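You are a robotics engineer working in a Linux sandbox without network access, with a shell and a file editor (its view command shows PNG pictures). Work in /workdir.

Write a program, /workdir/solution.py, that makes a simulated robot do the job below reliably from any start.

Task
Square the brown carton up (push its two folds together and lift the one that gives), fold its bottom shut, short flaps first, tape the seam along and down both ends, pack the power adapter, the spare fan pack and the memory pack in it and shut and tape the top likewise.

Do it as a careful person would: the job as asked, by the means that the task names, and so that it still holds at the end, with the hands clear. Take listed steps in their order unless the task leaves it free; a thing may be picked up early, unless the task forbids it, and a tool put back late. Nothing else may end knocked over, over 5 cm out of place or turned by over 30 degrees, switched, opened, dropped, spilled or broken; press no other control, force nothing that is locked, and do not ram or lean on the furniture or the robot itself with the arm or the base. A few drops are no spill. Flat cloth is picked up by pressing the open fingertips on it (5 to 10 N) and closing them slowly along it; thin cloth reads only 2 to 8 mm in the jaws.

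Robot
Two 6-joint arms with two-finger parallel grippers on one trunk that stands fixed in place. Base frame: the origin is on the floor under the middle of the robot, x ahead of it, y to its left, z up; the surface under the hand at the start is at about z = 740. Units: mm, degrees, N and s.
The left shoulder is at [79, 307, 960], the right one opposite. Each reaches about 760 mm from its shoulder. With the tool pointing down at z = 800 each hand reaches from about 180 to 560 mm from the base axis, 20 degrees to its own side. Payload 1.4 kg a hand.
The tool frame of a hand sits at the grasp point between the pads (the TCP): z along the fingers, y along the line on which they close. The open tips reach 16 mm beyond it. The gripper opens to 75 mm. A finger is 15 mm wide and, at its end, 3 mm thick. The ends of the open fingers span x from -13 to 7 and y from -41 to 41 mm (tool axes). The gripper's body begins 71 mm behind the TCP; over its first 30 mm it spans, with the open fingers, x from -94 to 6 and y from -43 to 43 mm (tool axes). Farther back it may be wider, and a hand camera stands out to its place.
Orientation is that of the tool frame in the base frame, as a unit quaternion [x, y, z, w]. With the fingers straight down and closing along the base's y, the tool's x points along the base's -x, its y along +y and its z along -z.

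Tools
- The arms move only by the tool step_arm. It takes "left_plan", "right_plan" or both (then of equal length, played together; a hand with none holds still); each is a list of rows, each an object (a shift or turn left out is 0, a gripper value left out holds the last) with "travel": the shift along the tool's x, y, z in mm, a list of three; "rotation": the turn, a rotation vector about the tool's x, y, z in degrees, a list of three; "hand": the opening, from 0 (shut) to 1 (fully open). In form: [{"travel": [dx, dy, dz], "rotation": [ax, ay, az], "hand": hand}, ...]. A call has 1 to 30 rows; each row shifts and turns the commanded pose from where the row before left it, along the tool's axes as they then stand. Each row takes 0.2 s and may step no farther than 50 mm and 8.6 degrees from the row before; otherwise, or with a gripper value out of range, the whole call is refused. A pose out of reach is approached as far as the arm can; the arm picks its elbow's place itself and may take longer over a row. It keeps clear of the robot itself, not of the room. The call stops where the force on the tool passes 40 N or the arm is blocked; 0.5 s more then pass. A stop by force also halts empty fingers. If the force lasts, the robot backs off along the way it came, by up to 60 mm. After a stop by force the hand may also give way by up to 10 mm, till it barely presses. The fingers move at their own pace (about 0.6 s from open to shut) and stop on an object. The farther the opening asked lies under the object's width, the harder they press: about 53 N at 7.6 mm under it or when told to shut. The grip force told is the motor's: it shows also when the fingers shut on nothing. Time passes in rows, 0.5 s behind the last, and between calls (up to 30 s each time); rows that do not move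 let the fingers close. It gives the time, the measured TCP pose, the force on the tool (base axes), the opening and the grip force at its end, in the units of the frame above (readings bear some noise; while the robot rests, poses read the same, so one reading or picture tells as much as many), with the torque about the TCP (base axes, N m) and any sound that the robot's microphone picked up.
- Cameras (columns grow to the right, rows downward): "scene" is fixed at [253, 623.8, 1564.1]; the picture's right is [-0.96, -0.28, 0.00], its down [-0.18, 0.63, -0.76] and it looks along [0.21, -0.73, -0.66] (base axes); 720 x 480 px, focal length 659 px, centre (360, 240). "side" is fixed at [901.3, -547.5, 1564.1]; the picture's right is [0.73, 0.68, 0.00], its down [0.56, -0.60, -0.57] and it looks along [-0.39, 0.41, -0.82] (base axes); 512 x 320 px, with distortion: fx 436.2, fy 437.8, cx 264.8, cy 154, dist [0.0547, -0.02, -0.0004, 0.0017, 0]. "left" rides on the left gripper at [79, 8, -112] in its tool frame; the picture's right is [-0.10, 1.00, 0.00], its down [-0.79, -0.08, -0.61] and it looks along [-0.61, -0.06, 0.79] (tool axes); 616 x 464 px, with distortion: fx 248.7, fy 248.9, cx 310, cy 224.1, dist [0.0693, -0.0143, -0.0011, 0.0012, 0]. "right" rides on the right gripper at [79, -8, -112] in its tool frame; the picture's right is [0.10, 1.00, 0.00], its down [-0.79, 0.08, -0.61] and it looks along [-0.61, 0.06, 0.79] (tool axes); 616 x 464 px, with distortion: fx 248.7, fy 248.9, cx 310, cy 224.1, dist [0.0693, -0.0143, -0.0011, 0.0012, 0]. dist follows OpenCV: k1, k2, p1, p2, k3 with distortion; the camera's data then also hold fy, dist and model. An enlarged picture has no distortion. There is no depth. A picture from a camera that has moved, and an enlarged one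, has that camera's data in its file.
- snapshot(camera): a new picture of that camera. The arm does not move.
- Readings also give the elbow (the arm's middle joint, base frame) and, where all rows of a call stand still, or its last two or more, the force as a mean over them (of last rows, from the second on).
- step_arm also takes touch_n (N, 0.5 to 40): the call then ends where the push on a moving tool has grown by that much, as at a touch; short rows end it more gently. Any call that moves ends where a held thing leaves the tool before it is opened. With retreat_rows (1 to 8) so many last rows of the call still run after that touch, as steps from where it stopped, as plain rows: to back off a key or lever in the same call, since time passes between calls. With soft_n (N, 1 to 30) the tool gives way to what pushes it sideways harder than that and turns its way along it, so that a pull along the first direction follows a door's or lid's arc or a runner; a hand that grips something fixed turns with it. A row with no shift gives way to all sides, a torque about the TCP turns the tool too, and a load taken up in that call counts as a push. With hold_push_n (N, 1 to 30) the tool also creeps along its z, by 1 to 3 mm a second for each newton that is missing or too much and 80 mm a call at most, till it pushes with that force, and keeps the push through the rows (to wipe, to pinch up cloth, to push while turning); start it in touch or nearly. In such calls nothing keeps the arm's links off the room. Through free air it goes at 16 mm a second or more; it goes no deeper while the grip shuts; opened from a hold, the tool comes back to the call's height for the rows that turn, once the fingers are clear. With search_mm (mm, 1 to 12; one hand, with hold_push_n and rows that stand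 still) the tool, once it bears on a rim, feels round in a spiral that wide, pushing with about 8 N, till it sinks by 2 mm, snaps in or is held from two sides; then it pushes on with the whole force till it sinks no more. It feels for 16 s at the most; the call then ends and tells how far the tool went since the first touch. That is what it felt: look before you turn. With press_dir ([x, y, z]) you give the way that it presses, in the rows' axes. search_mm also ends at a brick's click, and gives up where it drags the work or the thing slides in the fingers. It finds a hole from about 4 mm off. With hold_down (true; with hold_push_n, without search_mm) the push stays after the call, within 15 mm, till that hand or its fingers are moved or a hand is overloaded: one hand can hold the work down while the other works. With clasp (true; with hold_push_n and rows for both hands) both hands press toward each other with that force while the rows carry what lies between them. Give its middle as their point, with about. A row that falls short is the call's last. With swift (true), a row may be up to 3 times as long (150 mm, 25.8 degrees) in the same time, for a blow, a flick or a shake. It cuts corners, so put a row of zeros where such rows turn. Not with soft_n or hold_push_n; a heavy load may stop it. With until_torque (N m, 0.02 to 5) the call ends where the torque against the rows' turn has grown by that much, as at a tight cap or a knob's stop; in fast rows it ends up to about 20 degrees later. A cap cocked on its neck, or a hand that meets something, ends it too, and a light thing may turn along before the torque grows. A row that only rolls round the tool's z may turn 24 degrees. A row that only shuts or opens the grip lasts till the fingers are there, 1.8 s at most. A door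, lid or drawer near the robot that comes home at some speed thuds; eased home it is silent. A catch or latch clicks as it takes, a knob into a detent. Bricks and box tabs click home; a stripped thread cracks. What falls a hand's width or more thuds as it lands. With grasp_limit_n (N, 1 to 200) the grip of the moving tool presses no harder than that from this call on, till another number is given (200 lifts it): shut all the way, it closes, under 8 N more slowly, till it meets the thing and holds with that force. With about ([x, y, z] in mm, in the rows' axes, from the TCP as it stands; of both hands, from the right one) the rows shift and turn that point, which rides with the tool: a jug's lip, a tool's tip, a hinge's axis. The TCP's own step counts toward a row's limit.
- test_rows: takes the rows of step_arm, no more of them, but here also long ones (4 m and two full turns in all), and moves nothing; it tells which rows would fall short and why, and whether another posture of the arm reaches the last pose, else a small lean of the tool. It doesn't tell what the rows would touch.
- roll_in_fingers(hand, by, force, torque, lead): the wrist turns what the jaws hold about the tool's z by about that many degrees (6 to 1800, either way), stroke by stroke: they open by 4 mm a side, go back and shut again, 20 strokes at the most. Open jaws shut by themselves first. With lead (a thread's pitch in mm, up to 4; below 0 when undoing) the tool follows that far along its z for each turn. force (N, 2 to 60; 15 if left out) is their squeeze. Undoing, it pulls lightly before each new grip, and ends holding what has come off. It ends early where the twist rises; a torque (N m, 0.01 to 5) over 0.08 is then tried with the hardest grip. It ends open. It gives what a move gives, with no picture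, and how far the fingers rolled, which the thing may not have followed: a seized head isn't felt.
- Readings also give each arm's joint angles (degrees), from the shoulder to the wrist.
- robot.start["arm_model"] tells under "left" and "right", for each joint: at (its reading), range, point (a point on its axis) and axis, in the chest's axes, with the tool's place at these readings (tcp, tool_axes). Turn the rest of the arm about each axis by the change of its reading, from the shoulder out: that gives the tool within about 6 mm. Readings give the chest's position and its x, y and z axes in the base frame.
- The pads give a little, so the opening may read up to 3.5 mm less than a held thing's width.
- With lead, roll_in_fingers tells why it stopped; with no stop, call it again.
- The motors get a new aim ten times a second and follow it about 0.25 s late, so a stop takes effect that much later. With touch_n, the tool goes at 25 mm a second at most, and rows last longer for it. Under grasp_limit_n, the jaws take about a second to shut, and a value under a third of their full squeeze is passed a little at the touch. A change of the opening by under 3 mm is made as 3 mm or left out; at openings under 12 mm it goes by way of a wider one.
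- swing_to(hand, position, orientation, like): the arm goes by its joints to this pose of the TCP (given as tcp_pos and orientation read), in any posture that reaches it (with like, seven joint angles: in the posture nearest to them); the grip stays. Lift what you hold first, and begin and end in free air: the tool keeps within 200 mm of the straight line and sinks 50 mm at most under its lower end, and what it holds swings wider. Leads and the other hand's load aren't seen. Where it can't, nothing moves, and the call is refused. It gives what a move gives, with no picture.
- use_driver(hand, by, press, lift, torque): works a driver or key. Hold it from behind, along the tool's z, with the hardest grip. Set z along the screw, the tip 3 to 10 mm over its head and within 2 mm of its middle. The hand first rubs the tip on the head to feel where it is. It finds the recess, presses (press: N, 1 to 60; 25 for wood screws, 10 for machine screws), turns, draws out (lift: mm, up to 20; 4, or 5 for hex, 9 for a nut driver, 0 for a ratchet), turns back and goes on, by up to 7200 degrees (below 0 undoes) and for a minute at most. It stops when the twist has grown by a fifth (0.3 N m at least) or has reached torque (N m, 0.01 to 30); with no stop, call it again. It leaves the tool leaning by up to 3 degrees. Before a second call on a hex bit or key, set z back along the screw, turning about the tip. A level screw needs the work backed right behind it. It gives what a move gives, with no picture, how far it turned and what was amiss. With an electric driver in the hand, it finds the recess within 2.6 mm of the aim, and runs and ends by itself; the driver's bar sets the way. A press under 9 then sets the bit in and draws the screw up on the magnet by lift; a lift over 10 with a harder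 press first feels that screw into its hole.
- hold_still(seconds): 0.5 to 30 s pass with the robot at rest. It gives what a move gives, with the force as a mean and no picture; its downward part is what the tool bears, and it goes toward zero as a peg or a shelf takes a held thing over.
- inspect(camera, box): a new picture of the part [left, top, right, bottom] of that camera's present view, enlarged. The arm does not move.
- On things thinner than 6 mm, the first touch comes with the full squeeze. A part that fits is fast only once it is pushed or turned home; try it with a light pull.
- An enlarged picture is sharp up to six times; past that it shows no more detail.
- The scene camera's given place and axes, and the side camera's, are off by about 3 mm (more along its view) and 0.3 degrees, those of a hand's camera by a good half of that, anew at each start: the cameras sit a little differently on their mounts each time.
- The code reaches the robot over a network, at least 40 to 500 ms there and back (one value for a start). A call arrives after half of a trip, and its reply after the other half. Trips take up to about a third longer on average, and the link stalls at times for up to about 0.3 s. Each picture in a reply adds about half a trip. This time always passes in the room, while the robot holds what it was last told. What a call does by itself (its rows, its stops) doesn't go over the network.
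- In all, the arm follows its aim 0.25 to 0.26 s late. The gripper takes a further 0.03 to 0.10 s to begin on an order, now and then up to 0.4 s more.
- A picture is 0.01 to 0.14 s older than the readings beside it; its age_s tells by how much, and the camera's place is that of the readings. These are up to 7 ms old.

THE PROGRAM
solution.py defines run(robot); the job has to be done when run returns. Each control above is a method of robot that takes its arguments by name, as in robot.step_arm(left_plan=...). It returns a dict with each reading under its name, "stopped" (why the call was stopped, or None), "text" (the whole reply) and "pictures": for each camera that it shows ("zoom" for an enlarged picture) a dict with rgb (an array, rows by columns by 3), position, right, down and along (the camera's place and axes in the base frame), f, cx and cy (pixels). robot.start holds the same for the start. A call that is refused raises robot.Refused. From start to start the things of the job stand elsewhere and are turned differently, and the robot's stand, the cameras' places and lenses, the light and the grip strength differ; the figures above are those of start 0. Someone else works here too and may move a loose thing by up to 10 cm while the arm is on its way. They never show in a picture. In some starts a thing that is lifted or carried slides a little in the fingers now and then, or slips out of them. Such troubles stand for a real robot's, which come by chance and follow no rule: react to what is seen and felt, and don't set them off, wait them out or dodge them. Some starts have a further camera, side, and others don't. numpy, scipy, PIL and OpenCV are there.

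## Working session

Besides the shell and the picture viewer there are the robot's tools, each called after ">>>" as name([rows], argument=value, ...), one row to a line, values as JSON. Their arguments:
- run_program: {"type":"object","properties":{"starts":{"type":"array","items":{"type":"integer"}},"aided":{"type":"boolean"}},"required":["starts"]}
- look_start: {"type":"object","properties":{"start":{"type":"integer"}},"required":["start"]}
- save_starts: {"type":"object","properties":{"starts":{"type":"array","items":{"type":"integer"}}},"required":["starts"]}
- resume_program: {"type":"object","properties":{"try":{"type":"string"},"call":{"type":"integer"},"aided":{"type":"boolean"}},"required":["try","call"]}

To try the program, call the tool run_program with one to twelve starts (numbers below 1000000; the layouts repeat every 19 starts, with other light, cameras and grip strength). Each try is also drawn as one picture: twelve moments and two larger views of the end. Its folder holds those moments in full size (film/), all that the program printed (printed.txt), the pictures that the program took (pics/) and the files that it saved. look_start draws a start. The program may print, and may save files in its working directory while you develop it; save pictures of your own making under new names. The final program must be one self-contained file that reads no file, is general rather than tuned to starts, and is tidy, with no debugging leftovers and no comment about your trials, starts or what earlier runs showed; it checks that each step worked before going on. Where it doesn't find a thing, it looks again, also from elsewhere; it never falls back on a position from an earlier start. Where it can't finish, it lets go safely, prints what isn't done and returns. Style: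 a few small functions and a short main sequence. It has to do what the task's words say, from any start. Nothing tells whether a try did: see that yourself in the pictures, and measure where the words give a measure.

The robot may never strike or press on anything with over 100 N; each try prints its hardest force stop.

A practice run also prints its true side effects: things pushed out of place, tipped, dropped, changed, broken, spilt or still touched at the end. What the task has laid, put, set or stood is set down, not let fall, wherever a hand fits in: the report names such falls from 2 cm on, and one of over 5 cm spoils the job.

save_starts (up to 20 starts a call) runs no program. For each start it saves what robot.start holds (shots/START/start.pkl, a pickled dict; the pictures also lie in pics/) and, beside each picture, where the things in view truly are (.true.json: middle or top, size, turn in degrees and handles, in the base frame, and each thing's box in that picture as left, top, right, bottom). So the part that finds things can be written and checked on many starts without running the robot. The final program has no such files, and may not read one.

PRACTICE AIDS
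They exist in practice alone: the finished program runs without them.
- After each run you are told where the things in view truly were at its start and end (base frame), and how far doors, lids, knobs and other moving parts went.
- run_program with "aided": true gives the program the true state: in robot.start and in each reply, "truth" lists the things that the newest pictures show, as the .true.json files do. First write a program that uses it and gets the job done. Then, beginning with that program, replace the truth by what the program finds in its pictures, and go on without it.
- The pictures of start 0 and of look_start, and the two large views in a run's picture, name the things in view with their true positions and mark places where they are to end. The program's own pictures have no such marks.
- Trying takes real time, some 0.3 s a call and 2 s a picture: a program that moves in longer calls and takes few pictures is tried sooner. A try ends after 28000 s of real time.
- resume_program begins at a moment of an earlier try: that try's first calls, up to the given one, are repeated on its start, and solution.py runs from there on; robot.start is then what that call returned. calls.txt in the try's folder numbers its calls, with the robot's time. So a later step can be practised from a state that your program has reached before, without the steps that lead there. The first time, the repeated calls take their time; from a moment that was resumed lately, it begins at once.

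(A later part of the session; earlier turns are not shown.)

```bash
cd /workdir; cat src/c_vision.py
```

```text
# ---------------------------------------------------------------- pictures

class SceneCamera:
    name, SPREAD, PLAY = 'scene', (3, 3, 4, 0.3, 0.3, 0.3), np.full(6, 0.03)

    def __init__(self):
        self.errors = np.zeros(6)

    def correct(self, change):
        self.errors = self.errors + change

    @staticmethod
    def camera(given, errors):
        return nudged(given, errors)


class View:
    """A picture without lens distortion, and which of its pixels are free of the robot and of other things."""

    def __init__(self, eye, picture):
        axes = np.column_stack([picture['right'], picture['down'], picture['along']])
        self.eye, self.given = eye, pose(picture['position'], Rotation.from_matrix(axes).as_matrix())
        self.place = eye.camera(self.given, eye.errors)
        self.f = np.array([picture['f'], picture.get('fy', picture['f'])], float)
        self.centre = np.array([picture['cx'], picture['cy']]) - 0.5
        height, width = picture['rgb'].shape[:2]
        K = np.array([[self.f[0], 0, self.centre[0]], [0, self.f[1], self.centre[1]], [0, 0, 1]])
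        u, v = cv2.initUndistortRectifyMap(K, np.array(picture.get('dist', np.zeros(5))), None, K, (width, height), cv2.CV_32FC1)
        self.rgb = cv2.GaussianBlur(cv2.remap(picture['rgb'].astype(np.float32), u, v, cv2.INTER_LINEAR), (0, 0), 0.7)
        self.inside = ((u > 1) & (v > 1) & (u < width - 2) & (v < height - 2)).astype(np.float32)
        self.free, self.ground = self.inside.copy(), np.median(self.rgb, (0, 1))

    def pixels(self, local):
        return local[..., :2] / np.maximum(local[..., 2:], 5.0) * self.f + self.centre

    def project(self, points):
        return self.pixels(apply(inv(self.place), points))

    def hide(self, corners, spread):
        """Mark what a convex thing covers as not seen."""
        local = apply(inv(self.place), corners)
        if local[:, 2].max() > 20:
            hull = cv2.convexHull(np.clip(self.pixels(local), -5000, 5000).astype(np.int32))
            cv2.fillConvexPoly(self.free, hull, 0)
            cv2.polylines(self.free, [hull], True, 0, 2 * spread + 1)

    def hide_arm(self, arm):
        for part in hand_parts(arm.name, arm.width)[:3 if arm is self.eye else 4]:
            self.hide(apply(arm.place, part), 5)
        frames = link_frames(arm.name, arm.q)
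        spine = [mount(arm.name), *(apply(frames[k], p) for k, p in ((0, (0, 0, 0)), (1, (0, 0, 0)), (1, (-60, 0, 0)), (2, (0, 0, 0)),
                                                                     (3, (0, 0, 0)), (5, (-44, 0, -135))))]
        for a, b in zip(spine, spine[1:]):
            for middle in apply(inv(self.place), np.linspace(a, b, 8)):
                if middle[2] > 40 and arm is not self.eye:
                    cv2.circle(self.free, np.int32(self.pixels(middle)).tolist(), int(58 * self.f[0] / middle[2]), 0, -1)
        if arm is self.eye:
            self.free[int(self.centre[1] + 0.3 * self.f[1]):] = 0

    def tint(self):
        """Logarithms of red, green and blue against the board's."""
        return np.moveaxis(np.log((self.rgb + 8) / (self.ground + 8)).astype(np.float32), -1, 0)


def sample(image, pixels):
    flat = np.asarray(pixels, np.float32).reshape(-1, pixels.shape[-2], 2)
    return cv2.remap(image, flat[..., 0], flat[..., 1], cv2.INTER_LINEAR).reshape(pixels.shape[:-1] + image.shape[2:])


def commonest(colours):
    logs = np.log(colours + 8)
    logs -= 0.8 * logs.mean(1, keepdims=True)
    alike = cdist(logs, logs) < 0.06
    return np.median(colours[alike[alike.sum(1).argmax()]], 0)


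def ramp(value, low, high):
    return np.clip((value - low) / (high - low), 0, 1).astype(np.float32)


# Each of these gives how much each pixel looks like a part of the thing, and how much like that thing alone.

def carton_colours(view):
    r, _, b = np.moveaxis(view.rgb, -1, 0)
    brown = ramp((r - b) / (r + b + 12), -0.04, 0.3)
    return brown, brown


def gun_colours(view):
    r, g, _ = np.moveaxis(view.rgb, -1, 0)
    return carton_colours(view)[0], ramp((r - g) / (r + g + 12), 0.17, 0.3)


def board_colours(view):
    _, g, b = view.tint()
    grey = ramp(b + 3 * (b - g), -0.8, 0.25)
    return grey, 0.25 * grey


def black_colours(view):
    r, g, b = view.tint()
    dark = ramp(-np.maximum(np.maximum(r, g), b), 0.15, 1.0)
    return dark, dark


def printed_colours(view, ink):
    r, g, b = view.tint()
    return np.maximum(ink, np.maximum(ramp(r + g + b, 0.2, 1.4), ramp(r - b, 0.04, 0.25))), ink


def blue_colours(view):
    r, g, b = view.tint()
    return printed_colours(view, ramp(np.minimum(b - r, 2.5 * (b - g)), 0.1, 0.6))


def green_colours(view):
    r, g, b = view.tint()
    return printed_colours(view, ramp(np.minimum(g - r, g - b), 0.05, 0.3))


def outline(view, parts, spacing=3.5):
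    """Points on the outline of convex parts (corners in the camera's frame), as shares between two corners, with outward normals."""
    hulls, ends, shares, normals, first = [], [np.zeros((0, 2), int)], [np.zeros(0)], [np.zeros((0, 2))], 0
    for corners in parts:
        if corners[:, 2].min() > 15:
            pixels = view.pixels(corners)
            order = cv2.convexHull(pixels.astype(np.float32), returnPoints=False)[:, 0]
            sides = np.roll(pixels[order], -1, 0) - pixels[order]
            lengths = np.linalg.norm(sides, axis=1) + 1e-9
            outward = sides[:, ::-1] * (1, -1) / lengths[:, None]
            run = np.r_[0, np.cumsum(np.minimum(lengths, 600))]
            at = np.arange(spacing / 2, run[-1], spacing)
            k = np.searchsorted(run, at) - 1
            hulls.append((outward, (pixels[order] * outward).sum(1), first + len(corners)))
            ends.append(first + np.c_[order[k], np.roll(order, -1)[k]])
            shares.append((at - run[k]) / np.diff(run)[k])
            normals.append(outward[k])
        first += len(corners)
    ends, shares, normals = np.vstack(ends), np.concatenate(shares)[:, None], np.vstack(normals)
    pixels = outline_pixels(view, parts, ends, shares)
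    keep = (pixels > 2).all(1) & (pixels < np.array(view.free.shape[::-1]) - 3).all(1)
    for (outward, limits, last), out in itertools.product(hulls, (0.3, 2.0, 5.0)):
        keep &= ((pixels + out * normals) @ outward.T - limits).max(1) > 0.6 * (ends[:, 0] >= last)
    return ends[keep], shares[keep], normals[keep]


def outline_pixels(view, parts, ends, shares):
    corners = np.vstack(parts)
    return view.pixels(corners[ends[:, 0]] * (1 - shares) + corners[ends[:, 1]] * shares)


def edges_near(view, likeness, pixels, normals, reach):
    """Along each normal: how far off the thing's edge is, and how clear it is (below 0 where it is hidden)."""
    steps = np.arange(-reach - 4, reach + 4.1, 0.5)
    lines = pixels[:, None] + steps[:, None] * normals[:, None]
    kernel = np.r_[np.linspace(0.5, 1, 8), 0, -np.linspace(1, 0.5, 8)][None] / 6
    drop = cv2.filter2D(sample(likeness, lines), -1, kernel)[:, 8:-8]
    clear = cv2.erode(sample(view.free, lines), np.ones((1, 13)))[:, 8:-8] > 0.99
    steps = steps[8:-8]
    peaks = clear & (drop >= np.roll(drop, 1, 1)) & (drop >= np.roll(drop, -1, 1))
    peaks[:, [0, -1]] = False
    score = np.where(peaks, drop * (1 - 0.5 * (steps / reach) ** 2), 0)
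    best = np.clip(score.argmax(1), 1, len(steps) - 2)
    a, b, c = (drop[np.arange(len(best)), best + k] for k in (-1, 0, 1))
    offset = steps[best] + np.clip(0.25 * (a - c) / np.minimum(a - 2 * b + c, -1e-6), -0.25, 0.25)
    return offset, np.where(clear[:, len(steps) // 2], np.where(score.max(1) > 0, b, 0), -1)


Fit = collections.namedtuple('Fit', 'change covariance share count')


def fit_outline(view, likeness, shape, expected):
    """Find the change x, of expected covariance, at which the parts shape(x) match the picture."""
    prior, x = inv(expected), np.zeros(len(expected))
    for reach in (28, 22, 16, 12, 9, 6, 4, 4):
        parts = shape(x)
        ends, shares, normals = outline(view, parts)
        if len(ends) < 8:
            return Fit(x, expected, 0.0, 0)
        pixels = outline_pixels(view, parts, ends, shares)
        J = np.column_stack([((outline_pixels(view, shape(x + 0.05 * e), ends, shares) - pixels) * normals).sum(1) / 0.05
                             for e in np.eye(len(x))])
        offset, clearness = edges_near(view, likeness, pixels, normals, reach)
        trust, step = ramp(clearness, 0.1, 0.4), np.zeros(len(x))
        for scale in reach * np.array([0.6, 0.4, 0.3, 0.2, 0.2]):
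            miss = offset - J @ step
            weight = trust / (1 + (miss / scale) ** 2) ** 2 / (1.3 + 0.35 * reach) ** 2
            information = J.T @ (J * weight[:, None]) + prior
            step = np.linalg.solve(information, J.T @ (weight * offset) - prior @ x)
        x = x + step
    count = int(((np.abs(miss) < 2.0) & (trust > 0.3)).sum())
    return Fit(x, inv(information), count / max((clearness >= 0).sum(), 1), count)


def likely_places(view, thing, middle, values, reach, cell_size=4):
    """The best few places for a thing: its outline is slid over the picture as that falls on the level of its middle."""
    likeness, mark = thing.colours(view)
    steps = np.arange(-reach - thing.radius - 30, reach + thing.radius + 30, cell_size)
    grid = middle[:3, 3] + np.stack(np.broadcast_arrays(steps[None], steps[:, None], 0), -1)
    pixels = view.project(grid)
    free = sample(view.free, pixels) * (apply(inv(view.place), grid)[..., 2] > 30)
    evidence, marked = ((sample(image, pixels) * free).astype(np.float32) for image in (likeness - 0.5, mark))
    distance = np.linalg.norm(grid - middle[:3, 3], axis=-1)
    allowed = thing.cell.on_board(grid, -30) & (distance < reach)
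    turns, scores = [nudged(middle, np.r_[np.zeros(5), yaw]) for yaw in thing.yaws], []
    for T in turns:
        stamp = np.zeros((int(2 * thing.radius + 120) // cell_size | 1,) * 2, np.float32)
        for part in thing.parts(values):
            rays = apply(T, part) - view.place[:3, 3]
            shadow = view.place[:3, 3] + rays * (middle[2, 3] - view.place[2, 3]) / np.minimum(rays[:, 2:], -20) - middle[:3, 3]
            cv2.fillConvexPoly(stamp, cv2.convexHull(np.int32(np.round(shadow[:, :2] / cell_size + len(stamp) // 2))), 1)
        inner, outer = stamp - cv2.erode(stamp, np.ones((7, 7))), cv2.dilate(stamp, np.ones((7, 7))) - stamp
        edged = cv2.filter2D(evidence, -1, inner / inner.sum() - outer / outer.sum(), borderType=0)
        filled = cv2.filter2D(marked, -1, stamp / stamp.sum(), borderType=0)
        scores.append(np.where(allowed & (filled > 0.08), edged + filled - 0.03 * distance / reach, -1))
    scores, places = np.array(scores), []
    while len(places) < 4 and scores.max() > 0.15:
        k, row, column = np.unravel_index(scores.argmax(), scores.shape)
        places.append(pose(grid[row, column], turns[k][:3, :3]))
        scores[max(k - 1, 0):k + 2, max(row - 6, 0):row + 7, max(column - 6, 0):column + 7] = -1
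    return places


# ---------------------------------------------------------------- the things

TOP = 748.0
FOUND = np.array([20, 20, 0.7, 0.4, 0.4, 10])
LYING = np.array([[0, 0, -1.0], [1, 0, 0], [0, -1, 0]])


def lying_at(thing, x, y, yaw=0.0):
    return flat_pose(x, y, TOP + (29 if thing is thing.cell.gun else thing.skin()[:, 2].max()), yaw)


class Thing:
    """A thing with the corners of its convex parts in its own frame. Its place is None while it is not known.

    Its guesses are other pairs of place and values that it may have, till a view tells them apart."""

    def __init__(self, cell, name, colours, shape, yaws, weight=0.0, middle=(0, 0, 0)):
        self.cell, self.name, self.colours, self.shape, self.yaws = cell, name, colours, shape, yaws
        self.weight, self.middle = weight, middle
        self.place, self.values, self.guesses = None, np.zeros(0), []

    def parts(self, values=None):
        return self.shape

    def skin(self, values=None):
        return np.vstack([part[::len(part) // 20 * 2 + 1] for part in self.parts(values)])

    @property
    def radius(self):
        return np.linalg.norm(self.skin(), axis=1).max()

    def box(self):
        return box_around(self.place, self.skin())

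    def matches(self, fit):
        return fit.share > {self.cell.board: 0.55, self.cell.gun: 0.63}.get(self, 0.7) and fit.count > 22

    def offset(self, place, values):
        """How far a guess lies from what is believed."""
        return cdist(apply(place, self.skin(values)), apply(self.place, self.skin())).min(1).max()

    def expect(self, spread, *guesses):
        (self.place, self.values), *self.guesses = guesses
        self.cell.belief.reset(self, spread)

    def fall(self, place):
        self.expect(FOUND, (lying_at(self, *place[:2, 3], heading(place)), self.values))

    def correct(self, change):
        if self.place is not None:
            self.place, self.values = nudged(self.place, change), self.values + change[6:]


class Carton(Thing):
    """Its values are the skew (0 when square) and the angles of the flaps: left, right, front, back at +Z, then at -Z."""

    def __init__(self, cell):
        super().__init__(cell, 'carton', carton_colours, None, range(-36, 37, 6))
        self.values = np.r_[88.0, np.zeros(8)]

    @property
    def lies(self):
        return abs(self.place[2, 2]) < 0.5

    @property
    def floored(self):
        """Whether the flaps at -Z are shut."""
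        return min(self.values[7:]) > 60

    @property
    def depth(self):
        return 47 if self.floored else 121

    def fall(self, place):
        """It may stand or lie now, and be skewed."""
        x, y, yaw, skews = *place[:2, 3], heading(place), (0,) if self.floored else (3, 20, 45, 88)
        guesses = [(flat_pose(x, y, TOP + self.depth, yaw), skew) for skew in skews[:2]]
        guesses += [(flat_pose(x, y, TOP + 3.5 + 75 * cos(skew), yaw - 90) @ pose(R=LYING), skew) for skew in skews]
        self.expect(np.r_[20, 20, 3, 1, 1, 10, 8, np.full(8, 5.0)], *[(T, np.r_[skew, self.values[1:]]) for T, skew in guesses])

    def parts(self, values=None):
        skew, *flaps = self.values if values is None else values
        across, parts = np.array([sin(skew), cos(skew), 0]), []
        for k, (middle, way, length, height) in enumerate(((110 * X, across, 75, 41.5), (-110 * X, -across, 75, 41.5),
                                                           (75 * across, -X, 110, 45.5), (-75 * across, X, 110, 45.5))):
            out = np.array([way[1], -way[0], 0])
            middle = middle + 1.75 * out
            parts.append(middle + CORNERS @ np.array([length * way, 1.75 * out, height * Z]))
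            for up, fold in ((Z, flaps[k]), (-Z, flaps[k + 4])):
                along, face = cos(fold) * up - sin(fold) * out, cos(fold) * out + sin(fold) * up
                parts.append(middle + height * up + 38 * along + CORNERS @ np.array([(length - 2) * way, 1.75 * face, 38 * along]))
        return parts


class Belief:
    """A Kalman filter over the errors of arms and cameras and the places of things."""

    def __init__(self):
        self.spans, self.covariance = {}, np.zeros((0, 0))

    def reset(self, item, spread):
        if item not in self.spans:
            self.spans[item] = len(self.covariance) + np.arange(len(spread))
            self.covariance = np.pad(self.covariance, (0, len(spread)))
        self.covariance[self.spans[item]] = self.covariance[:, self.spans[item]] = 0
        self.loosen(item, spread)

    def loosen(self, item, spread):
        span = self.spans[item][:len(spread)]
        self.covariance[span, span] += np.square(spread)

    def link(self, view, thing, place):
        """How a thing's look in a picture hangs on all that is estimated, and the covariance to expect of that look."""
        eye = view.eye
        J = np.column_stack([nudge_between(place, view.place @ inv(eye.camera(view.given, eye.errors + 0.01 * e)) @ place) / 0.01
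                             for e in np.eye(len(eye.errors))])
        A = np.zeros((len(self.spans[thing]), len(self.covariance)))
        A[:, self.spans[thing]], A[:6, self.spans[eye]] = np.eye(len(A)), J
        expected = A @ self.covariance @ A.T + 1e-4 * np.eye(len(A))
        expected[:6, :6] += J * eye.PLAY ** 2 @ J.T
        return A, expected

    def fit(self, view, thing, place, values):
        def shape(x):
            T = inv(view.place) @ nudged(place, x)
            return [apply(T, part) for part in thing.parts(values + x[6:])]
        return fit_outline(view, thing.colours(view)[0], shape, self.link(view, thing, place)[1])

    def best_fits(self, view, thing, guesses):
        """Fit, place and values of each guess that matches a view about as well as any, in the order given."""
        fits = [(self.fit(view, thing, *guess), *guess) for guess in guesses]
        scores = [thing.matches(fit) * fit.share ** 3 * fit.count for fit, *_ in fits]
        return [fit for fit, score in zip(fits, scores) if score > 0.85 * max(scores)]

    def update(self, view, thing, fit):
        A, expected = self.link(view, thing, thing.place)
        gain = self.covariance @ A.T @ inv(expected)
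        self.covariance -= gain @ (expected - fit.covariance) @ gain.T
        for item, span in self.spans.items():
            item.correct(gain[span] @ fit.change)
        view.place = view.eye.camera(view.given, view.eye.errors)
```

```bash
cd /workdir; cat src/d_cell.py src/e_look.py
```

```text
# ---------------------------------------------------------------- the work cell

ROLLER = np.array([141.5, -50.5, 0])
BOARD_SHAPE = [block((-180, y, -1), (180, y + 220, 0)) for y in (-440, -220, 0, 220)]
GUN_SHAPE = [drum(36, 9, 54, -24, 26), drum(*ROLLER[:2], 12, -24, 24, 8),
             np.vstack([block((-152, -29, -13), (-23, -7, 14)), block((-152, -26, -16), (-23, -10, 17))])]
PACKS = (('fan pack', blue_colours, (85, 56, 26)), ('power adapter', black_colours, (108, 46, 30)), ('memory pack', green_colours, (92, 44, 20)))


class Cell:
    """The robot and the things before it."""

    def __init__(self, robot):
        self.robot, self.last, self.gun_home = robot, robot.start, None
        self.dice = np.random.default_rng(0)
        self.arms = {name: Arm(self, name) for name in SIDE}
        self.left, self.right, self.scene = self.arms['left'], self.arms['right'], SceneCamera()
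        self.board = Thing(self, 'board', board_colours, BOARD_SHAPE, range(-12, 13, 4))
        self.carton = Carton(self)
        self.gun = Thing(self, 'tape gun', gun_colours, GUN_SHAPE, range(0, 360, 12), 5.2, (20, -5, -3))
        self.packs = [Thing(self, name, colours, [CORNERS * size / 2], range(0, 180, 15), 1.0) for name, colours, size in PACKS]
        self.belief = Belief()
        for eye in (self.left, self.right, self.scene):
            self.belief.reset(eye, eye.SPREAD)
        for thing in [self.board, self.carton, self.gun] + self.packs:
            self.belief.reset(thing, np.r_[FOUND, np.full(len(thing.values), 2.0)])

    def send(self, paths, widths, options):
        told = {arm: (arm.sent, arm.order) for arm in paths}
        try:
            self.last = self.robot.step_arm(**{arm.name + '_plan': arm.rows(path, widths.get(arm)) for arm, path in paths.items()}, **options)
        except self.robot.Refused as refusal:
            for arm in paths:
                arm.sent, arm.order = told[arm]
            raise Trouble(f'a move was refused: {refusal}')

    def play(self, paths, widths, **options):
        """Run equally long paths of joint angles, one set a row. A stop is trouble, unless it only tells that jaws ran empty as meant."""
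        if joint_margin(np.array(list(paths.values()))).min() < 0:
            raise Trouble('a hand cannot reach its aim')
        first = 0
        while first < len(next(iter(paths.values()))):
            self.send({arm: path[first:first + 30] for arm, path in paths.items()}, widths, options)
            stop, short = self.last['stopped'], [arm for arm in paths if f'{arm.name} hand out of reach' in self.last['text']]
            for arm in self.arms.values() if stop else short:
                arm.follow_reading()
            emptied = re.search(r'row (\d+) \((\w+).*left the tool', stop or '')
            for arm in self.arms.values():
                if arm.held and (emptied and emptied[2] == arm.name or arm.held is not self.carton and arm.width < 8):
                    arm.lose_hold()
            if not emptied and (stop or short):
                raise Trouble(f'a move was stopped: {stop or "out of reach"}')
            first += int(emptied[1]) - 1 if emptied else 30

    def move(self, goals, step=30.0, turn=7.0, widths=None, **options):
        """Move one or both hands straight through the poses given for them."""
        paths = {arm: [arm.aim] for arm in goals}
        for poses in zip(*goals.values()):
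            legs = [(path, path[-1], T) for path, T in zip(paths.values(), poses)]
            rows = int(max(rows_between(A, B, step, turn) for _, A, B in legs)) + 1
            for path, A, B in legs:
                path += [between(A, B, (k + 1) / rows) for k in range(rows)]
        self.play({arm: arm.joints(np.array(path[1:])) for arm, path in paths.items()}, widths or {}, **options)

    def loose_things(self):
        held = [arm.held for arm in self.arms.values()]
        return [thing for thing in [self.carton, self.gun] + self.packs if thing.place is not None and thing not in held]

    def obstacles(self, but=()):
        """Boxes round the table, the robot's stand, the card that leans behind the board, and the things."""
        boxes = [box_around(np.eye(4), points) for points in (block((-500, -2000, 0), (2000, 2000, TOP)), BEAM, POLE)]
        if self.board.place is not None:
            boxes.append(box_around(self.board.place @ pose((197, 0, 0), rot(Y, 24)), block((0, -600, -50), (300, 600, 380))))
        return boxes + [thing.box() for thing in self.loose_things() if thing not in but]

    def on_board(self, points, margin):
        if self.board.place is None:
            return np.ones(np.shape(points)[:-1], bool)
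        return (np.abs(apply(inv(self.board.place), points)[..., :2]) < (180 - margin, 440 - margin)).all(-1)

    def view(self, eye):
        self.last = {**self.last, **self.robot.snapshot(camera=eye.name)}
        return self.prepared(eye, self.last['pictures'][eye.name])

    def prepared(self, eye, picture):
        """The view of a picture, with the robot marked in it and the board's colour taken from it."""
        view = View(eye, picture)
        view.hide(BEAM, 2)
        for arm in self.arms.values():
            view.hide_arm(arm)
            if arm.held is not None:
                arm.held.place = arm.place @ inv(arm.hold)
        view.inside = view.free
        return view

    def single_out(self, view, thing):
        view.free = view.inside.copy()
        for other in [self.carton, self.gun] + self.packs:
            if other is not thing and other.place is not None:
                view.hide(apply(other.place, other.skin()), 3)
        if self.board.place is not None:
            spots = np.stack(np.meshgrid(np.arange(-160, 161, 16), np.arange(-420, 421, 20), 0), -1)[:, :, 0]
            pixels = view.project(apply(self.board.place, spots))
            colours = sample(view.rgb, pixels)[sample(view.free, pixels) > 0.99]
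            if len(colours) > 10:
                view.ground = commonest(colours)

    def see(self, view, thing, near=None, reach=160):
        """Measure a thing in a view, and search round about if it is not clearly where it was believed.

        Returns how far off the thing may still be, as seen from that camera: without bound if it was not seen."""
        self.single_out(view, thing)
        guesses = [] if thing.place is None else [(thing.place, thing.values)] + thing.guesses
        fits = self.belief.best_fits(view, thing, guesses)
        if reach and (not fits or thing.guesses and fits[0][0].share < 0.9):
            before = self.belief.covariance.copy()
            self.belief.loosen(thing, FOUND)
            fits = self.belief.best_fits(view, thing, [fit[1:] for fit in fits] + [
                (T, values) for place, values in guesses or [(near, thing.values)]
                for T in likely_places(view, thing, place if near is None or thing.guesses else near, values, reach)]) or fits
            if not fits:
                self.belief.covariance = before
        if not fits:
            return math.inf
        (fit, thing.place, thing.values), *rivals = fits
        self.belief.update(view, thing, fit)
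        rivals = [(nudged(place, rival.change), values + rival.change[6:]) for rival, place, values in rivals]
        thing.guesses = [rival for rival in rivals if thing.offset(*rival) > 25][:3]
        x, y, *_, yaw = np.diag(fit.covariance)[:6]
        return math.sqrt(x + y + yaw * (thing.radius / 57) ** 2)


# ---------------------------------------------------------------- looking for things

TURNS = np.array([rot(Z, way) @ rot(Y, lean) @ rot(Z, roll - way) @ DOWN for lean in range(0, 76, 15)
                  for way in np.linspace(0, 360, 1 + lean // 3, endpoint=False) for roll in range(0, 360, 20)])
SIGHT = unit((-0.22, 0, 1))
SURE = 4.0
PUSHED = (8, 8, 0.5, 0.3, 0.3, 4)


def viewpoint(arm, thing, target, distance, tried=(), along=None):
    """Joint angles from which the hand's camera has a free view of the target: near by, but unlike those tried."""
    T = pose(target, TURNS) @ pose(-distance * SIGHT - (79, 0, -112))
    q = arm.joints(T)
    T, q = T[joint_margin(q) > 8], q[joint_margin(q) > 8]
    eyes = apply(T, (79, 0, -112))
    rays = np.linspace(eyes, target, 10)[:-1]
    others, radii = arm.other.balls(arm.other.q)
    gaps = [(cdist(rays.reshape(-1, 3), others) - radii - 40).min(1).reshape(rays.shape[:-1])]
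    gaps += [box_gap(rays, box) - 15 for box in arm.cell.obstacles(but=[thing])[1:]]
    cost = np.linalg.norm((q - arm.order) * LEVERS, axis=1) + 30 * np.maximum(-np.min(gaps, (0, 1)), 0)
    cost += 100 * np.maximum(35 - arm.clearance(q), 0)
    cost += 2500 * (1 - (target - eyes) / distance @ unit(-Z if along is None else along))
    for earlier in tried:
        cost += 15 * np.maximum(80 - np.linalg.norm((q - earlier) * (1, 1, 1, 1, 1.5, 0.6), axis=1), 0)
    if len(q) == 0:
        raise Trouble(f'the {arm.name} hand cannot get a view of the {thing.name}')
    return q[cost.argmin()]


def find(arm, thing, distance=260, along=None, sure=SURE, spot=(0, 0, 0)):
    """Look with a hand's camera, from one place after another, till the thing's place is known well. Returns the last view."""
    cell, tried = arm.cell, []
    cell.belief.loosen(thing, PUSHED)
    spots = itertools.cycle(SIDE[arm.name] * np.array([(70, 320, 0), (-40, 300, 0), (0, 0, 0), (0, -250, 0)]))
    for attempt in range(8):
        near, away = thing.place, distance + 20 * attempt
        if near is None or (attempt > 3 and thing is not cell.carton):
            near, away = lying_at(thing, *apply(cell.board.place, next(spots))[:2]), 420
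        tried.append(viewpoint(arm, thing, apply(near, spot), away, tried, along))
        arm.go(arm.tool(tried[-1]))
        view = cell.view(arm)
        doubt = cell.see(view, thing, near, 280)
        spot_packs(cell, view, near)
        if doubt < sure:
            return view
        if attempt % 2:
            cell.see(cell.view(cell.scene), thing, near, 450)
    raise Trouble(f'the {thing.name} is not found')


def spot_packs(cell, view, near):
    """Search a view for the packs whose places are not known."""
    for pack in cell.packs:
        if pack.place is None:
            cell.see(view, pack, lying_at(pack, *near[:2, 3]), 480)


def glance(thing, *eyes):
    """Measure a thing anew with cameras that stay where they are. Tells whether one of them saw it."""
    cell = thing.cell
    cell.belief.loosen(thing, PUSHED)
    return min(cell.see(cell.view(eye), thing) for eye in eyes) < 2.5 * SURE


def approach(thing, width, goals):
    """Bring hands to the places that goals() gives by a thing, and follow the thing if it has been moved meanwhile."""
    cell, settled = thing.cell, False
    for _ in range(5):
        before, arms = (thing.place, thing.values), goals()
        for arm, T in arms.items():
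            arm.go(T, None if arm.held else width)
        if settled:
            return
        seen = glance(thing, cell.scene, *arms)
        if not seen:
            find(next(iter(arms)), thing)
        settled = thing.offset(*before) < 15
        if seen and settled:
            return
    raise Trouble(f'the {thing.name} does not lie still')


def check_hold(arm):
    """Measure how the held thing sits in the jaws, in which it may have slid."""
    cell, thing = arm.cell, arm.held
    cell.belief.reset(thing, np.full(6 + len(thing.values), 5.0))
    if cell.see(cell.view(arm), thing, reach=0) < 2 * SURE:
        arm.hold = inv(thing.place) @ arm.place


def rest(arm, width=None):
    arm.go(pose((290, 400 * SIDE[arm.name], 990), rot(Z, 20 * SIDE[arm.name]) @ DOWN), width)


def find_flat_carton(cell):
    """Search the table before the robot with the scene camera, then with the hands' cameras."""
    near, tried = pose((450, -150, TOP + 6), LYING), []
    view = cell.view(cell.scene)
    for arm in (cell.right, cell.left) * 3:
        if cell.see(view, cell.carton, near, 350) < 10:
            return
        tried.append(viewpoint(arm, cell.carton, near[:3, 3], 420, tried))
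        arm.go(arm.tool(tried[-1]))
        view = cell.view(arm)
        if cell.see(view, cell.carton, near, 350) > 10:
            rest(arm)
            view = cell.view(cell.scene)
    raise Trouble('the carton is not found')


def calibrate(arm, looks=4):
    """Look at the flat carton from many sides, which shows the errors of the arm's readings."""
    cell, tried, seen = arm.cell, [], 0
    while seen < looks:
        if len(tried) > 2 * looks:
            raise Trouble(f'the {arm.name} camera does not see the carton')
        tried.append(viewpoint(arm, cell.carton, cell.carton.place[:3, 3], 340, tried, (0.3, -0.3 * SIDE[arm.name], -1)))
        arm.go(arm.tool(tried[-1]))
        view = cell.view(arm)
        seen += cell.see(view, cell.carton) < SURE
        cell.see(view, cell.board)
        spot_packs(cell, view, cell.board.place)


def survey(cell):
    find_flat_carton(cell)
    cell.board.place = flat_pose(*cell.carton.place[:2, 3], TOP, 0)
    cell.belief.reset(cell.board, (40, 40, 0.5, 0.1, 0.1, 4))
    for arm in (cell.left, cell.right):
        rest(arm)
    view = cell.view(cell.scene)
    cell.see(view, cell.board)
    cell.see(view, cell.gun, lying_at(cell.gun, *cell.board.place[:2, 3]), 480)
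    spot_packs(cell, view, cell.board.place)
    for arm, things in ((cell.right, [cell.gun]), (cell.left, cell.packs)):
        calibrate(arm)
        for thing in things:
            find(arm, thing, 300, sure=1.5 * SURE)
        rest(arm)
```

```bash
cd /workdir; cat src/h_pack.py src/i_tape.py src/j_main.py
```

```text
# ---------------------------------------------------------------- carrying things, and packing

SLANTS = ((0, 0), (0, 10), (0, -10), (0.5, -16), (-0.5, 16), (0.6, -24), (-0.6, 24))
BERTHS = {'power adapter': (37, 0, 20), 'fan pack': (-29, 0, -20), 'memory pack': (-22, 26, -12)}


def room_at(arm, thing, T, more=()):
    """What the joints and the open hand have to spare at these poses by a thing, and above them. Below 0 it won't do."""
    q, above = arm.joints(T), arm.joints(raised(T, 60))
    gap = arm.clearance(q, 75, [*arm.cell.obstacles(but=[thing])[1:], *more])
    return np.minimum(np.minimum(joint_margin(q), joint_margin(above)) - 4, gap - 2)


def take(arm, thing, choose_hold, width, thickness, force):
    """Grip a thing that lies on the board, by the hold that choose_hold() gives, and lift it a little."""
    approach(thing, width, lambda: {arm: raised(thing.place @ choose_hold(), 60)})
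    hold = choose_hold()
    T = thing.place @ hold
    arm.move(raised(T, 38), step=15)
    arm.move(T, step=8)
    arm.stay(8, 0, grasp_limit_n=force)
    if not -5 < arm.width - thickness < 4 + 25 * abs(hold[0, 1]):
        arm.stay(4, width)
        arm.move(raised(T, 60), step=12)
        raise Trouble(f'the {thing.name} is not gripped')
    arm.source = thing.place
    arm.carry(thing, hold)
    arm.move(raised(T, 15), step=6, turn=4)


def let_go(arm, width):
    T = arm.aim
    arm.held.expect(np.r_[4, 4, 1, 0.4, 0.4, 3], (arm.place @ inv(arm.hold), arm.held.values))
    arm.carry(None)
    arm.move(T, step=15, turn=5)
    arm.stay(5, width)


def put(arm, place, width):
    """Lay what a hand holds on the board."""
    thing, T = arm.held, place @ arm.hold
    arm.move(raised(T, 15), step=15, turn=4)
    arm.move(raised(T, -1), step=5)
    let_go(arm, width)
    thing.place = lying_at(thing, *thing.place[:2, 3], heading(thing.place))
    arm.move(raised(T, 60), step=15)


def put_back(arm):
    arm.go(raised(arm.source @ arm.hold, 60))
    put(arm, arm.source, min(arm.width + 30, 75))


def size_of(pack):
    return 2 * pack.skin().max(0)


def pack_holds(pack, leans=(42, 45), slants=((0, 0),)):
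    """Holds across a pack, with the fingers leaning along it. For more reach they may be tilted across it and swung aside."""
    length, width, height = size_of(pack)
    return np.array([pose((0, 0, max((width / 2 + 14) * abs(sin(tilt * height)) - 3, 0)), rot(Z, end + swing) @ rot(X, tilt * height))
                     @ pose((12 if swing else 40 - length / 2, 0, 5 - height / 2 + 16 * cos(a)), aim((-sin(a), 0, -cos(a)), X))
                     for tilt, swing in slants for a in leans for end in (0, 180)])


def shifting_holds(arm, pack):
    """The plainest holds by which a hand can take a pack where it lies."""
    holds = pack_holds(pack, (8, 16, 0, 24, -8, 32, -16, 40, -24, 46), SLANTS)
    return holds[room_at(arm, pack, pack.place @ holds) > 0][:16]


def best_hold(arm, pack, holds, *places):
    """The first of the holds that leaves most to spare at all these places."""
    room = np.min([room_at(arm, pack, place @ holds) for place in places], 0) if len(holds) else [-1]
    if max(room) < 0:
        raise Trouble(f'the {pack.name} lies where it cannot be gripped')
    return holds[np.argmax(np.minimum(room, 6))]


def packable(pack, place):
    """Whether the left hand can take a pack from there as it must go into the carton."""
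    carton = box_around(station(pack.cell), CORNERS * (120, 90, 121))
    return room_at(pack.cell.left, pack, place @ pack_holds(pack), [carton]).max() > 3


def in_the_way(pack, places):
    """How far a pack at these places would reach in where the carton is to be opened, or to be stood and turned over."""
    cell, carton = pack.cell, pack.cell.carton
    zones = [box_around(station(cell), block((-135, -115, -400), (135, 150, 0)))]
    if carton.lies:
        zones.append(box_around(under(carton), block((-125, -330, -200), (125, 165, 200))))
    rim = np.vstack([pack.skin(), pack.skin() * (0, 1, 1)])
    return -np.min([box_gap(apply(places, rim), zone).min(-1) for zone in zones], 0)


def parking(arm, pack):
    """The best free place to which a hand can shift a pack, to be packed from there; or None."""
    cell, here, holds = pack.cell, pack.place, shifting_holds(arm, pack)
    x, y, turn = (a.ravel() for a in np.meshgrid(np.arange(-150, 151, 25), np.arange(60, 411, 25), np.arange(-90, 91, 15)))
    places = flat_pose(x + cell.board.place[0, 3], y + cell.board.place[1, 3], here[2, 3], heading(here) + turn)
    corners = apply(places, np.vstack([pack.skin() * (a, 1, 1) for a in (1, 0.4, 0)]))
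    gaps = np.min([box_gap(corners, box).min(-1) for box in cell.obstacles(but=[pack])[1:]], 0)
    spare = joint_margin(cell.left.joints(places[:, None] @ pack_holds(pack))).max(1)
    cost = np.linalg.norm(places[:, :2, 3] - here[:2, 3], axis=1) + np.abs(turn) + 6 * np.maximum(45 - gaps, 0)
    cost += 6 * np.maximum(45 - spare, 0) + 30 * np.maximum(in_the_way(pack, places) + 12, 0) * (arm is cell.left)
    allowed = (gaps > 15) & cell.on_board(corners, -12).all(-1) & (joint_margin(arm.joints(places[:, None] @ holds)) > 8).any(1)
    best = [k for k in sorted(np.flatnonzero(allowed), key=cost.__getitem__)[:150] if room_at(arm, pack, places[k] @ holds).max() > 3]
    return places[min(best, key=lambda k: cost[k] + 250 * (not packable(pack, places[k])))] if best else None


def park(pack):
    """Shift a pack to a better place, if a hand can. Tells whether one could."""
    cell, width = pack.cell, size_of(pack)[1]
    for arm in (cell.left, cell.right):
        place = parking(arm, pack)
        if place is not None:
            take(arm, pack, lambda: best_hold(arm, pack, shifting_holds(arm, pack), pack.place, place), width + 25, width, 18)
            arm.move(raised(pack.place @ arm.hold, 48), raised(place @ arm.hold, 48), step=20, turn=5)
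            put(arm, place, width + 25)
            rest(cell.right)
            find(cell.left, pack, 280)
            return True
    return False


def make_room(cell):
    """Shift the packs that lie in the carton's way, or so that they could not be packed from there."""
    for pack in cell.packs * 3:
        if in_the_way(pack, pack.place) > 0 or not packable(pack, pack.place):
            park(pack)


def stow(cell, pack):
    """Lay a pack in the open carton, well away from the left flap. The hand goes in aslant, with its camera."""
    arm, carton = cell.left, cell.carton
    (length, width, height), (side, floor, tilt) = size_of(pack), BERTHS[pack.name]
    take(arm, pack, lambda: best_hold(arm, pack, pack_holds(pack), pack.place), width + 25, width, 18)
    berth = pose((length / 2 - 101, side, floor - 41 + (height * cos(tilt) + width * abs(sin(tilt))) / 2), rot(X, tilt))
    inside = berth @ pose(R=rot(Z, 180 * (arm.hold[0, 0] < 0))) @ arm.hold
    way = [pose((x, y, z), inside[:3, :3]) for x, y, z in ((40, side / 2, 160), (-10, side / 2, 130), (-52, side / 2, 98), (-58, side, floor + 15))]
    arm.move(raised(arm.aim, 40), step=15)
    approach(carton, None, lambda: {arm: carton.place @ way[0]})
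    arm.move(*[carton.place @ T for T in way[1:]], step=12)
    arm.move(carton.place @ inside, step=6)
    let_go(arm, width + 12)
    arm.move(*[carton.place @ T for T in way[::-1]], step=12)


def lies_inside(pack):
    """Whether a look down into the carton shows the pack's colour there."""
    cell = pack.cell
    view = find(cell.left, cell.carton, 330, -Z, 2 * SURE)
    spots = np.stack(np.meshgrid(np.arange(-106, 107, 4), np.arange(-72, 73, 4), -15), -1)[:, :, 0]
    marked = pack.colours(view)[1] * (1 - carton_colours(view)[0]) * view.inside
    area = 16 * (sample(marked, view.project(apply(cell.carton.place, spots))) > 0.5).sum()
    log('INSIDE', pack.name, round(area / np.prod(size_of(pack)[:2]), 2))
    return area > 0.22 * np.prod(size_of(pack)[:2])


def pack_in(cell, name):
    pack, = (pack for pack in cell.packs if pack.name == name)
    for _ in range(4):
        if box_gap(pack.place[:3, 3], cell.carton.box()) < 10 and lies_inside(pack):
            cell.packs.remove(pack)
            return
        recentre(cell)
        find(cell.left, pack, 280)
        for _ in range(3):
            if not packable(pack, pack.place):
                park(pack)
        stow(cell, pack)
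    raise Trouble(f'the {name} does not end up in the carton')


# ---------------------------------------------------------------- taping

def gun_holds(leans, side):
    return np.array([tip_at((-50, -17.5, -14), aim((sin(a), 0, -cos(a)), side * X)) for a in leans])


WORKING_HOLD = gun_holds([18], 1)
TURNING_HOLDS = np.vstack([gun_holds((25, 15, 33, 40), -1), gun_holds((18, 5, 30), 1)])


def shift_gun(cell, place):
    """Lay the gun in another place, or as far toward it as the wrist can turn it at one go."""
    arm, gun = cell.right, cell.gun
    for share in (1, 0.7, 0.4):
        goal = between(gun.place, place, share)
        if np.minimum(room_at(arm, gun, gun.place @ TURNING_HOLDS), room_at(arm, gun, goal @ TURNING_HOLDS)).max() > 2:
            break
    take(arm, gun, lambda: best_hold(arm, gun, TURNING_HOLDS, gun.place, goal), 55, 23, 200)
    put(arm, goal, 55)


def handy_place(cell):
    """The nearest place for the gun from which the right hand can take it in the hold for taping."""
    arm, gun, here = cell.right, cell.gun, cell.gun.place
    x, y, turn = (a.ravel() for a in np.meshgrid(np.arange(-120, 31, 15), np.arange(-40, 61, 20), np.arange(0, 91, 6)))
    places = flat_pose(here[0, 3] + x, here[1, 3] + y, here[2, 3], heading(here) + turn)
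    skin = apply(places, gun.skin())
    gaps = np.min([box_gap(skin, box).min(-1) for box in cell.obstacles(but=[gun])[1:]], 0)
    room = np.minimum(room_at(arm, gun, places @ WORKING_HOLD[0]), np.max([room_at(arm, gun, places @ hold) for hold in TURNING_HOLDS], 0))
    cost = np.hypot(x, y) + turn + 15 * np.maximum(10 - room, 0) + 5 * np.maximum(60 - gaps, 0) + 500 * ~cell.on_board(places[:, :3, 3], 70)
    return places[cost.argmin()]


def take_gun(cell):
    arm, gun = cell.right, cell.gun
    find(arm, gun, 300)
    if cell.gun_home is None:
        cell.gun_home = gun.place
    if room_at(arm, gun, gun.place @ WORKING_HOLD).max() < 2:
        shift_gun(cell, handy_place(cell))
        find(arm, gun, 300)
    take(arm, gun, lambda: best_hold(arm, gun, WORKING_HOLD, gun.place), 55, 23, 200)
    arm.move(raised(arm.aim, 45), step=12)


def roller_at(arm, point, nose, force=(0, 0, 0)):
    """The aim with which the gun's roller pushes at a point of the carton's frame, with the gun's nose down by an angle."""
    C, R = arm.cell.carton.place, rot(Z, 180) @ rot(Y, nose) @ rot(X, 90)
    return arm.pushing(C @ pose(point - R @ ROLLER, R) @ arm.hold, C[:3, :3] @ force, apply(inv(arm.hold), ROLLER))


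def hold_long_flaps(cell):
    """The left fingers straddle the seam near its end and press both long flaps shut. The gun waits by the other end."""
    arm, R = cell.left, aim((-1, 0, -1.2), -Z)
    approach(cell.carton, 72, lambda: {arm: at(arm, R, (70, 0, 145)), cell.right: roller_at(cell.right, (-175, 0, 40), 96)})
    check_hold(cell.right)
    arm.move(at(arm, R, (68, 0, 95)), at(arm, R, (68, 0, 70), (0, 0, -4)), step=10)
    arm.move(*[at(arm, R, (68, 0, 52), (0, 0, -5))] * 3, step=6, width=42)
    arm.hold_down(16)
    if apply(inv(cell.carton.place), arm.tip)[2] > 59:
        raise Trouble('the long flaps do not shut')


def lay_tape(cell):
    """Roll the tape up the right end, along the seam and down the left end, and cut it there.

    Once the tape sticks, the gun cannot leave before the cut, so it goes on after a stop."""
    left, right, aside = cell.left, cell.right, 0.0
    low = -3 if cell.carton.floored else -18

    def roll(*legs):
        nonlocal aside
        for x, z, nose, push, press in legs:
            try:
                right.move(roller_at(right, (x, aside, z), nose, (push, 0, -press)), step=5, turn=3)
            except Trouble:
                if right.held is None:
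                    raise
            off = apply(inv(cell.carton.place) @ right.place @ inv(right.hold), ROLLER)[1]
            aside = np.clip(aside - 0.6 * off, -12, 12)
    roll((-150, low, 96, 0, 0), (-136, low, 96, 0, 0), (-123, low, 96, 4, 0), (-123, 18, 96, 5, 0), (-123, 43, 96, 5, 0), (-125, 50, 96, 0, 0),
         (-122, 66, 88, 0, 0), (-104, 66, 80, 0, 0), (-102, 58, 76, 0, 5), (-80, 58, 71, 1, 8), (-55, 58, 66, 1, 8))
    R = aim((-0.62, 0.67, -0.41), -Z)
    left.lift_off(at(left, aim((-1, 0, -1.2), -Z), (100, -20, 90)))
    left.move(at(left, R, (75, -90, 90)), width=0)
    left.move(at(left, R, (55, -58, 70)), at(left, R, (55, -56, 47), (0, 0, -4)), step=10)
    left.hold_down(12)
    roll(*[(x, 58, 60 - x / 10, 1.5, 8) for x in (-25, 5, 35, 65, 95)], (108, 58, 46, 1, 4), (136, 44, 40, 0, 0), (133, 30, 24, 0, 0),
         (122, 30, 24, -4, 0), (122, 10, 24, -4, 0), *[(123, low - 3, nose, -3.5, 0) for nose in (24, 42, 60)], (160, low, 58, 0, 0))
    left.lift_off(at(left, R, (65, -110, 100)))


def tape_shows(arm):
    """Whether the tape stands out from the card on this hand's half of the seam and down that end."""
    carton, end, shown = arm.cell.carton, SIDE[arm.name], np.zeros(2, bool)
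    spots = np.array([[(end * x, 0, 47.5) for x in (10, 50, 90)], [(end * 113.5, 0, z) for z in (35, 27, 19)]])
    for aside in (0, 0.8, -0.8):
        view = find(arm, carton, 310, carton.place[:3, :3] @ (-1.5 * end, aside, -1), 3 * SURE, (80 * end, 0, 20))
        pixels = np.array([view.project(apply(carton.place, spots + y * Y)) for y in (-42, -9, 9, 42)])
        tints = np.log(sample(view.rgb, pixels) + 8)
        contrast = np.linalg.norm(tints[1] + tints[2] - tints[0] - tints[3], axis=-1) / 2 * sample(view.inside, pixels).min(0)
        log('TAPE', arm.name, ints(100 * contrast.ravel()))
        shown |= np.median(contrast, 1) > 0.13
        if shown.all():
            break
    rest(arm)
    return shown.all() and min(carton.values[3:5]) > 80


def tape(cell):
    left, right, carton = cell.left, cell.right, cell.carton
    for _ in range(3):
        if min(carton.values[3:5]) > 80 and tape_shows(right) and tape_shows(left):
            return
        recentre(cell)
        rest(left)
        take_gun(cell)
        hold_long_flaps(cell)
        expect_flaps(carton, (90, 90, 90, 90))
        lay_tape(cell)
        rest(left)
        right.move(roller_at(right, (170, 0, 110), 60), step=15, turn=4)
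        put_back(right)
    raise Trouble('the tape does not hold')


def return_gun(cell):
    for _ in range(4):
        find(cell.right, cell.gun, 300)
        if cell.gun.offset(cell.gun_home, cell.gun.values) < 25:
            return
        shift_gun(cell, cell.gun_home)
    raise Trouble('the tape gun is not back in its place')


# ---------------------------------------------------------------- the job

def draw_back(arm):
    """Set down what a hand holds, and lift the hand clear."""
    above = arm.eased(raised(arm.place @ pose((0, 0, -25)), 60), margin=4)
    if arm.pressing:
        arm.lift_off(above)
    elif arm.held is arm.cell.carton:
        set_down(arm, station(arm.cell))
    elif arm.held:
        arm.move(above, step=12)
        put_back(arm)
    else:
        if arm.cell.last[arm.name + '_grip_force'] > 5 and arm.width > 1.5:
            arm.stay(4, arm.width + 30)
        arm.move(above, step=12)


def withdraw(cell):
    """Bring both hands to rest, empty."""
    for action, arm in itertools.product((draw_back, rest), (cell.left, cell.right)):
        for _ in range(3):
            with contextlib.suppress(Trouble):
                action(arm)
                break


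def attempt(cell, step, *arguments, tries=5):
    """Do a step; after trouble draw back, look at the carton and take the step up again. Tells whether it was done."""
    for count in range(tries):
        try:
            if count and step is not survey:
                doubt_flaps(cell.carton)
                look_over(cell)
            step(cell, *arguments)
            return True
        except Trouble as trouble:
            print(f'Trouble: {trouble}.')
            withdraw(cell)
    return False


STEPS = [('find the things', survey), ('make room', make_room), ('square the carton up', set_up),
         ('fold its bottom shut', shut_flaps), ('tape its bottom', tape), ('turn it over', turn_over),
         *[(f'pack the {name}', pack_in, name) for name in BERTHS],
         ('fold its top shut', shut_flaps), ('tape its top', tape)]


def run(robot):
    cell, left_to_do = Cell(robot), list(STEPS)
    while left_to_do and attempt(cell, *left_to_do[0][1:]):
        left_to_do.pop(0)
    if cell.gun_home is not None and not attempt(cell, return_gun):
        left_to_do.append(('put the tape gun back',))
    withdraw(cell)
    print('Not done: ' + ', '.join(step[0] for step in left_to_do) + '.' if left_to_do else 'The carton is packed and taped.')
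```

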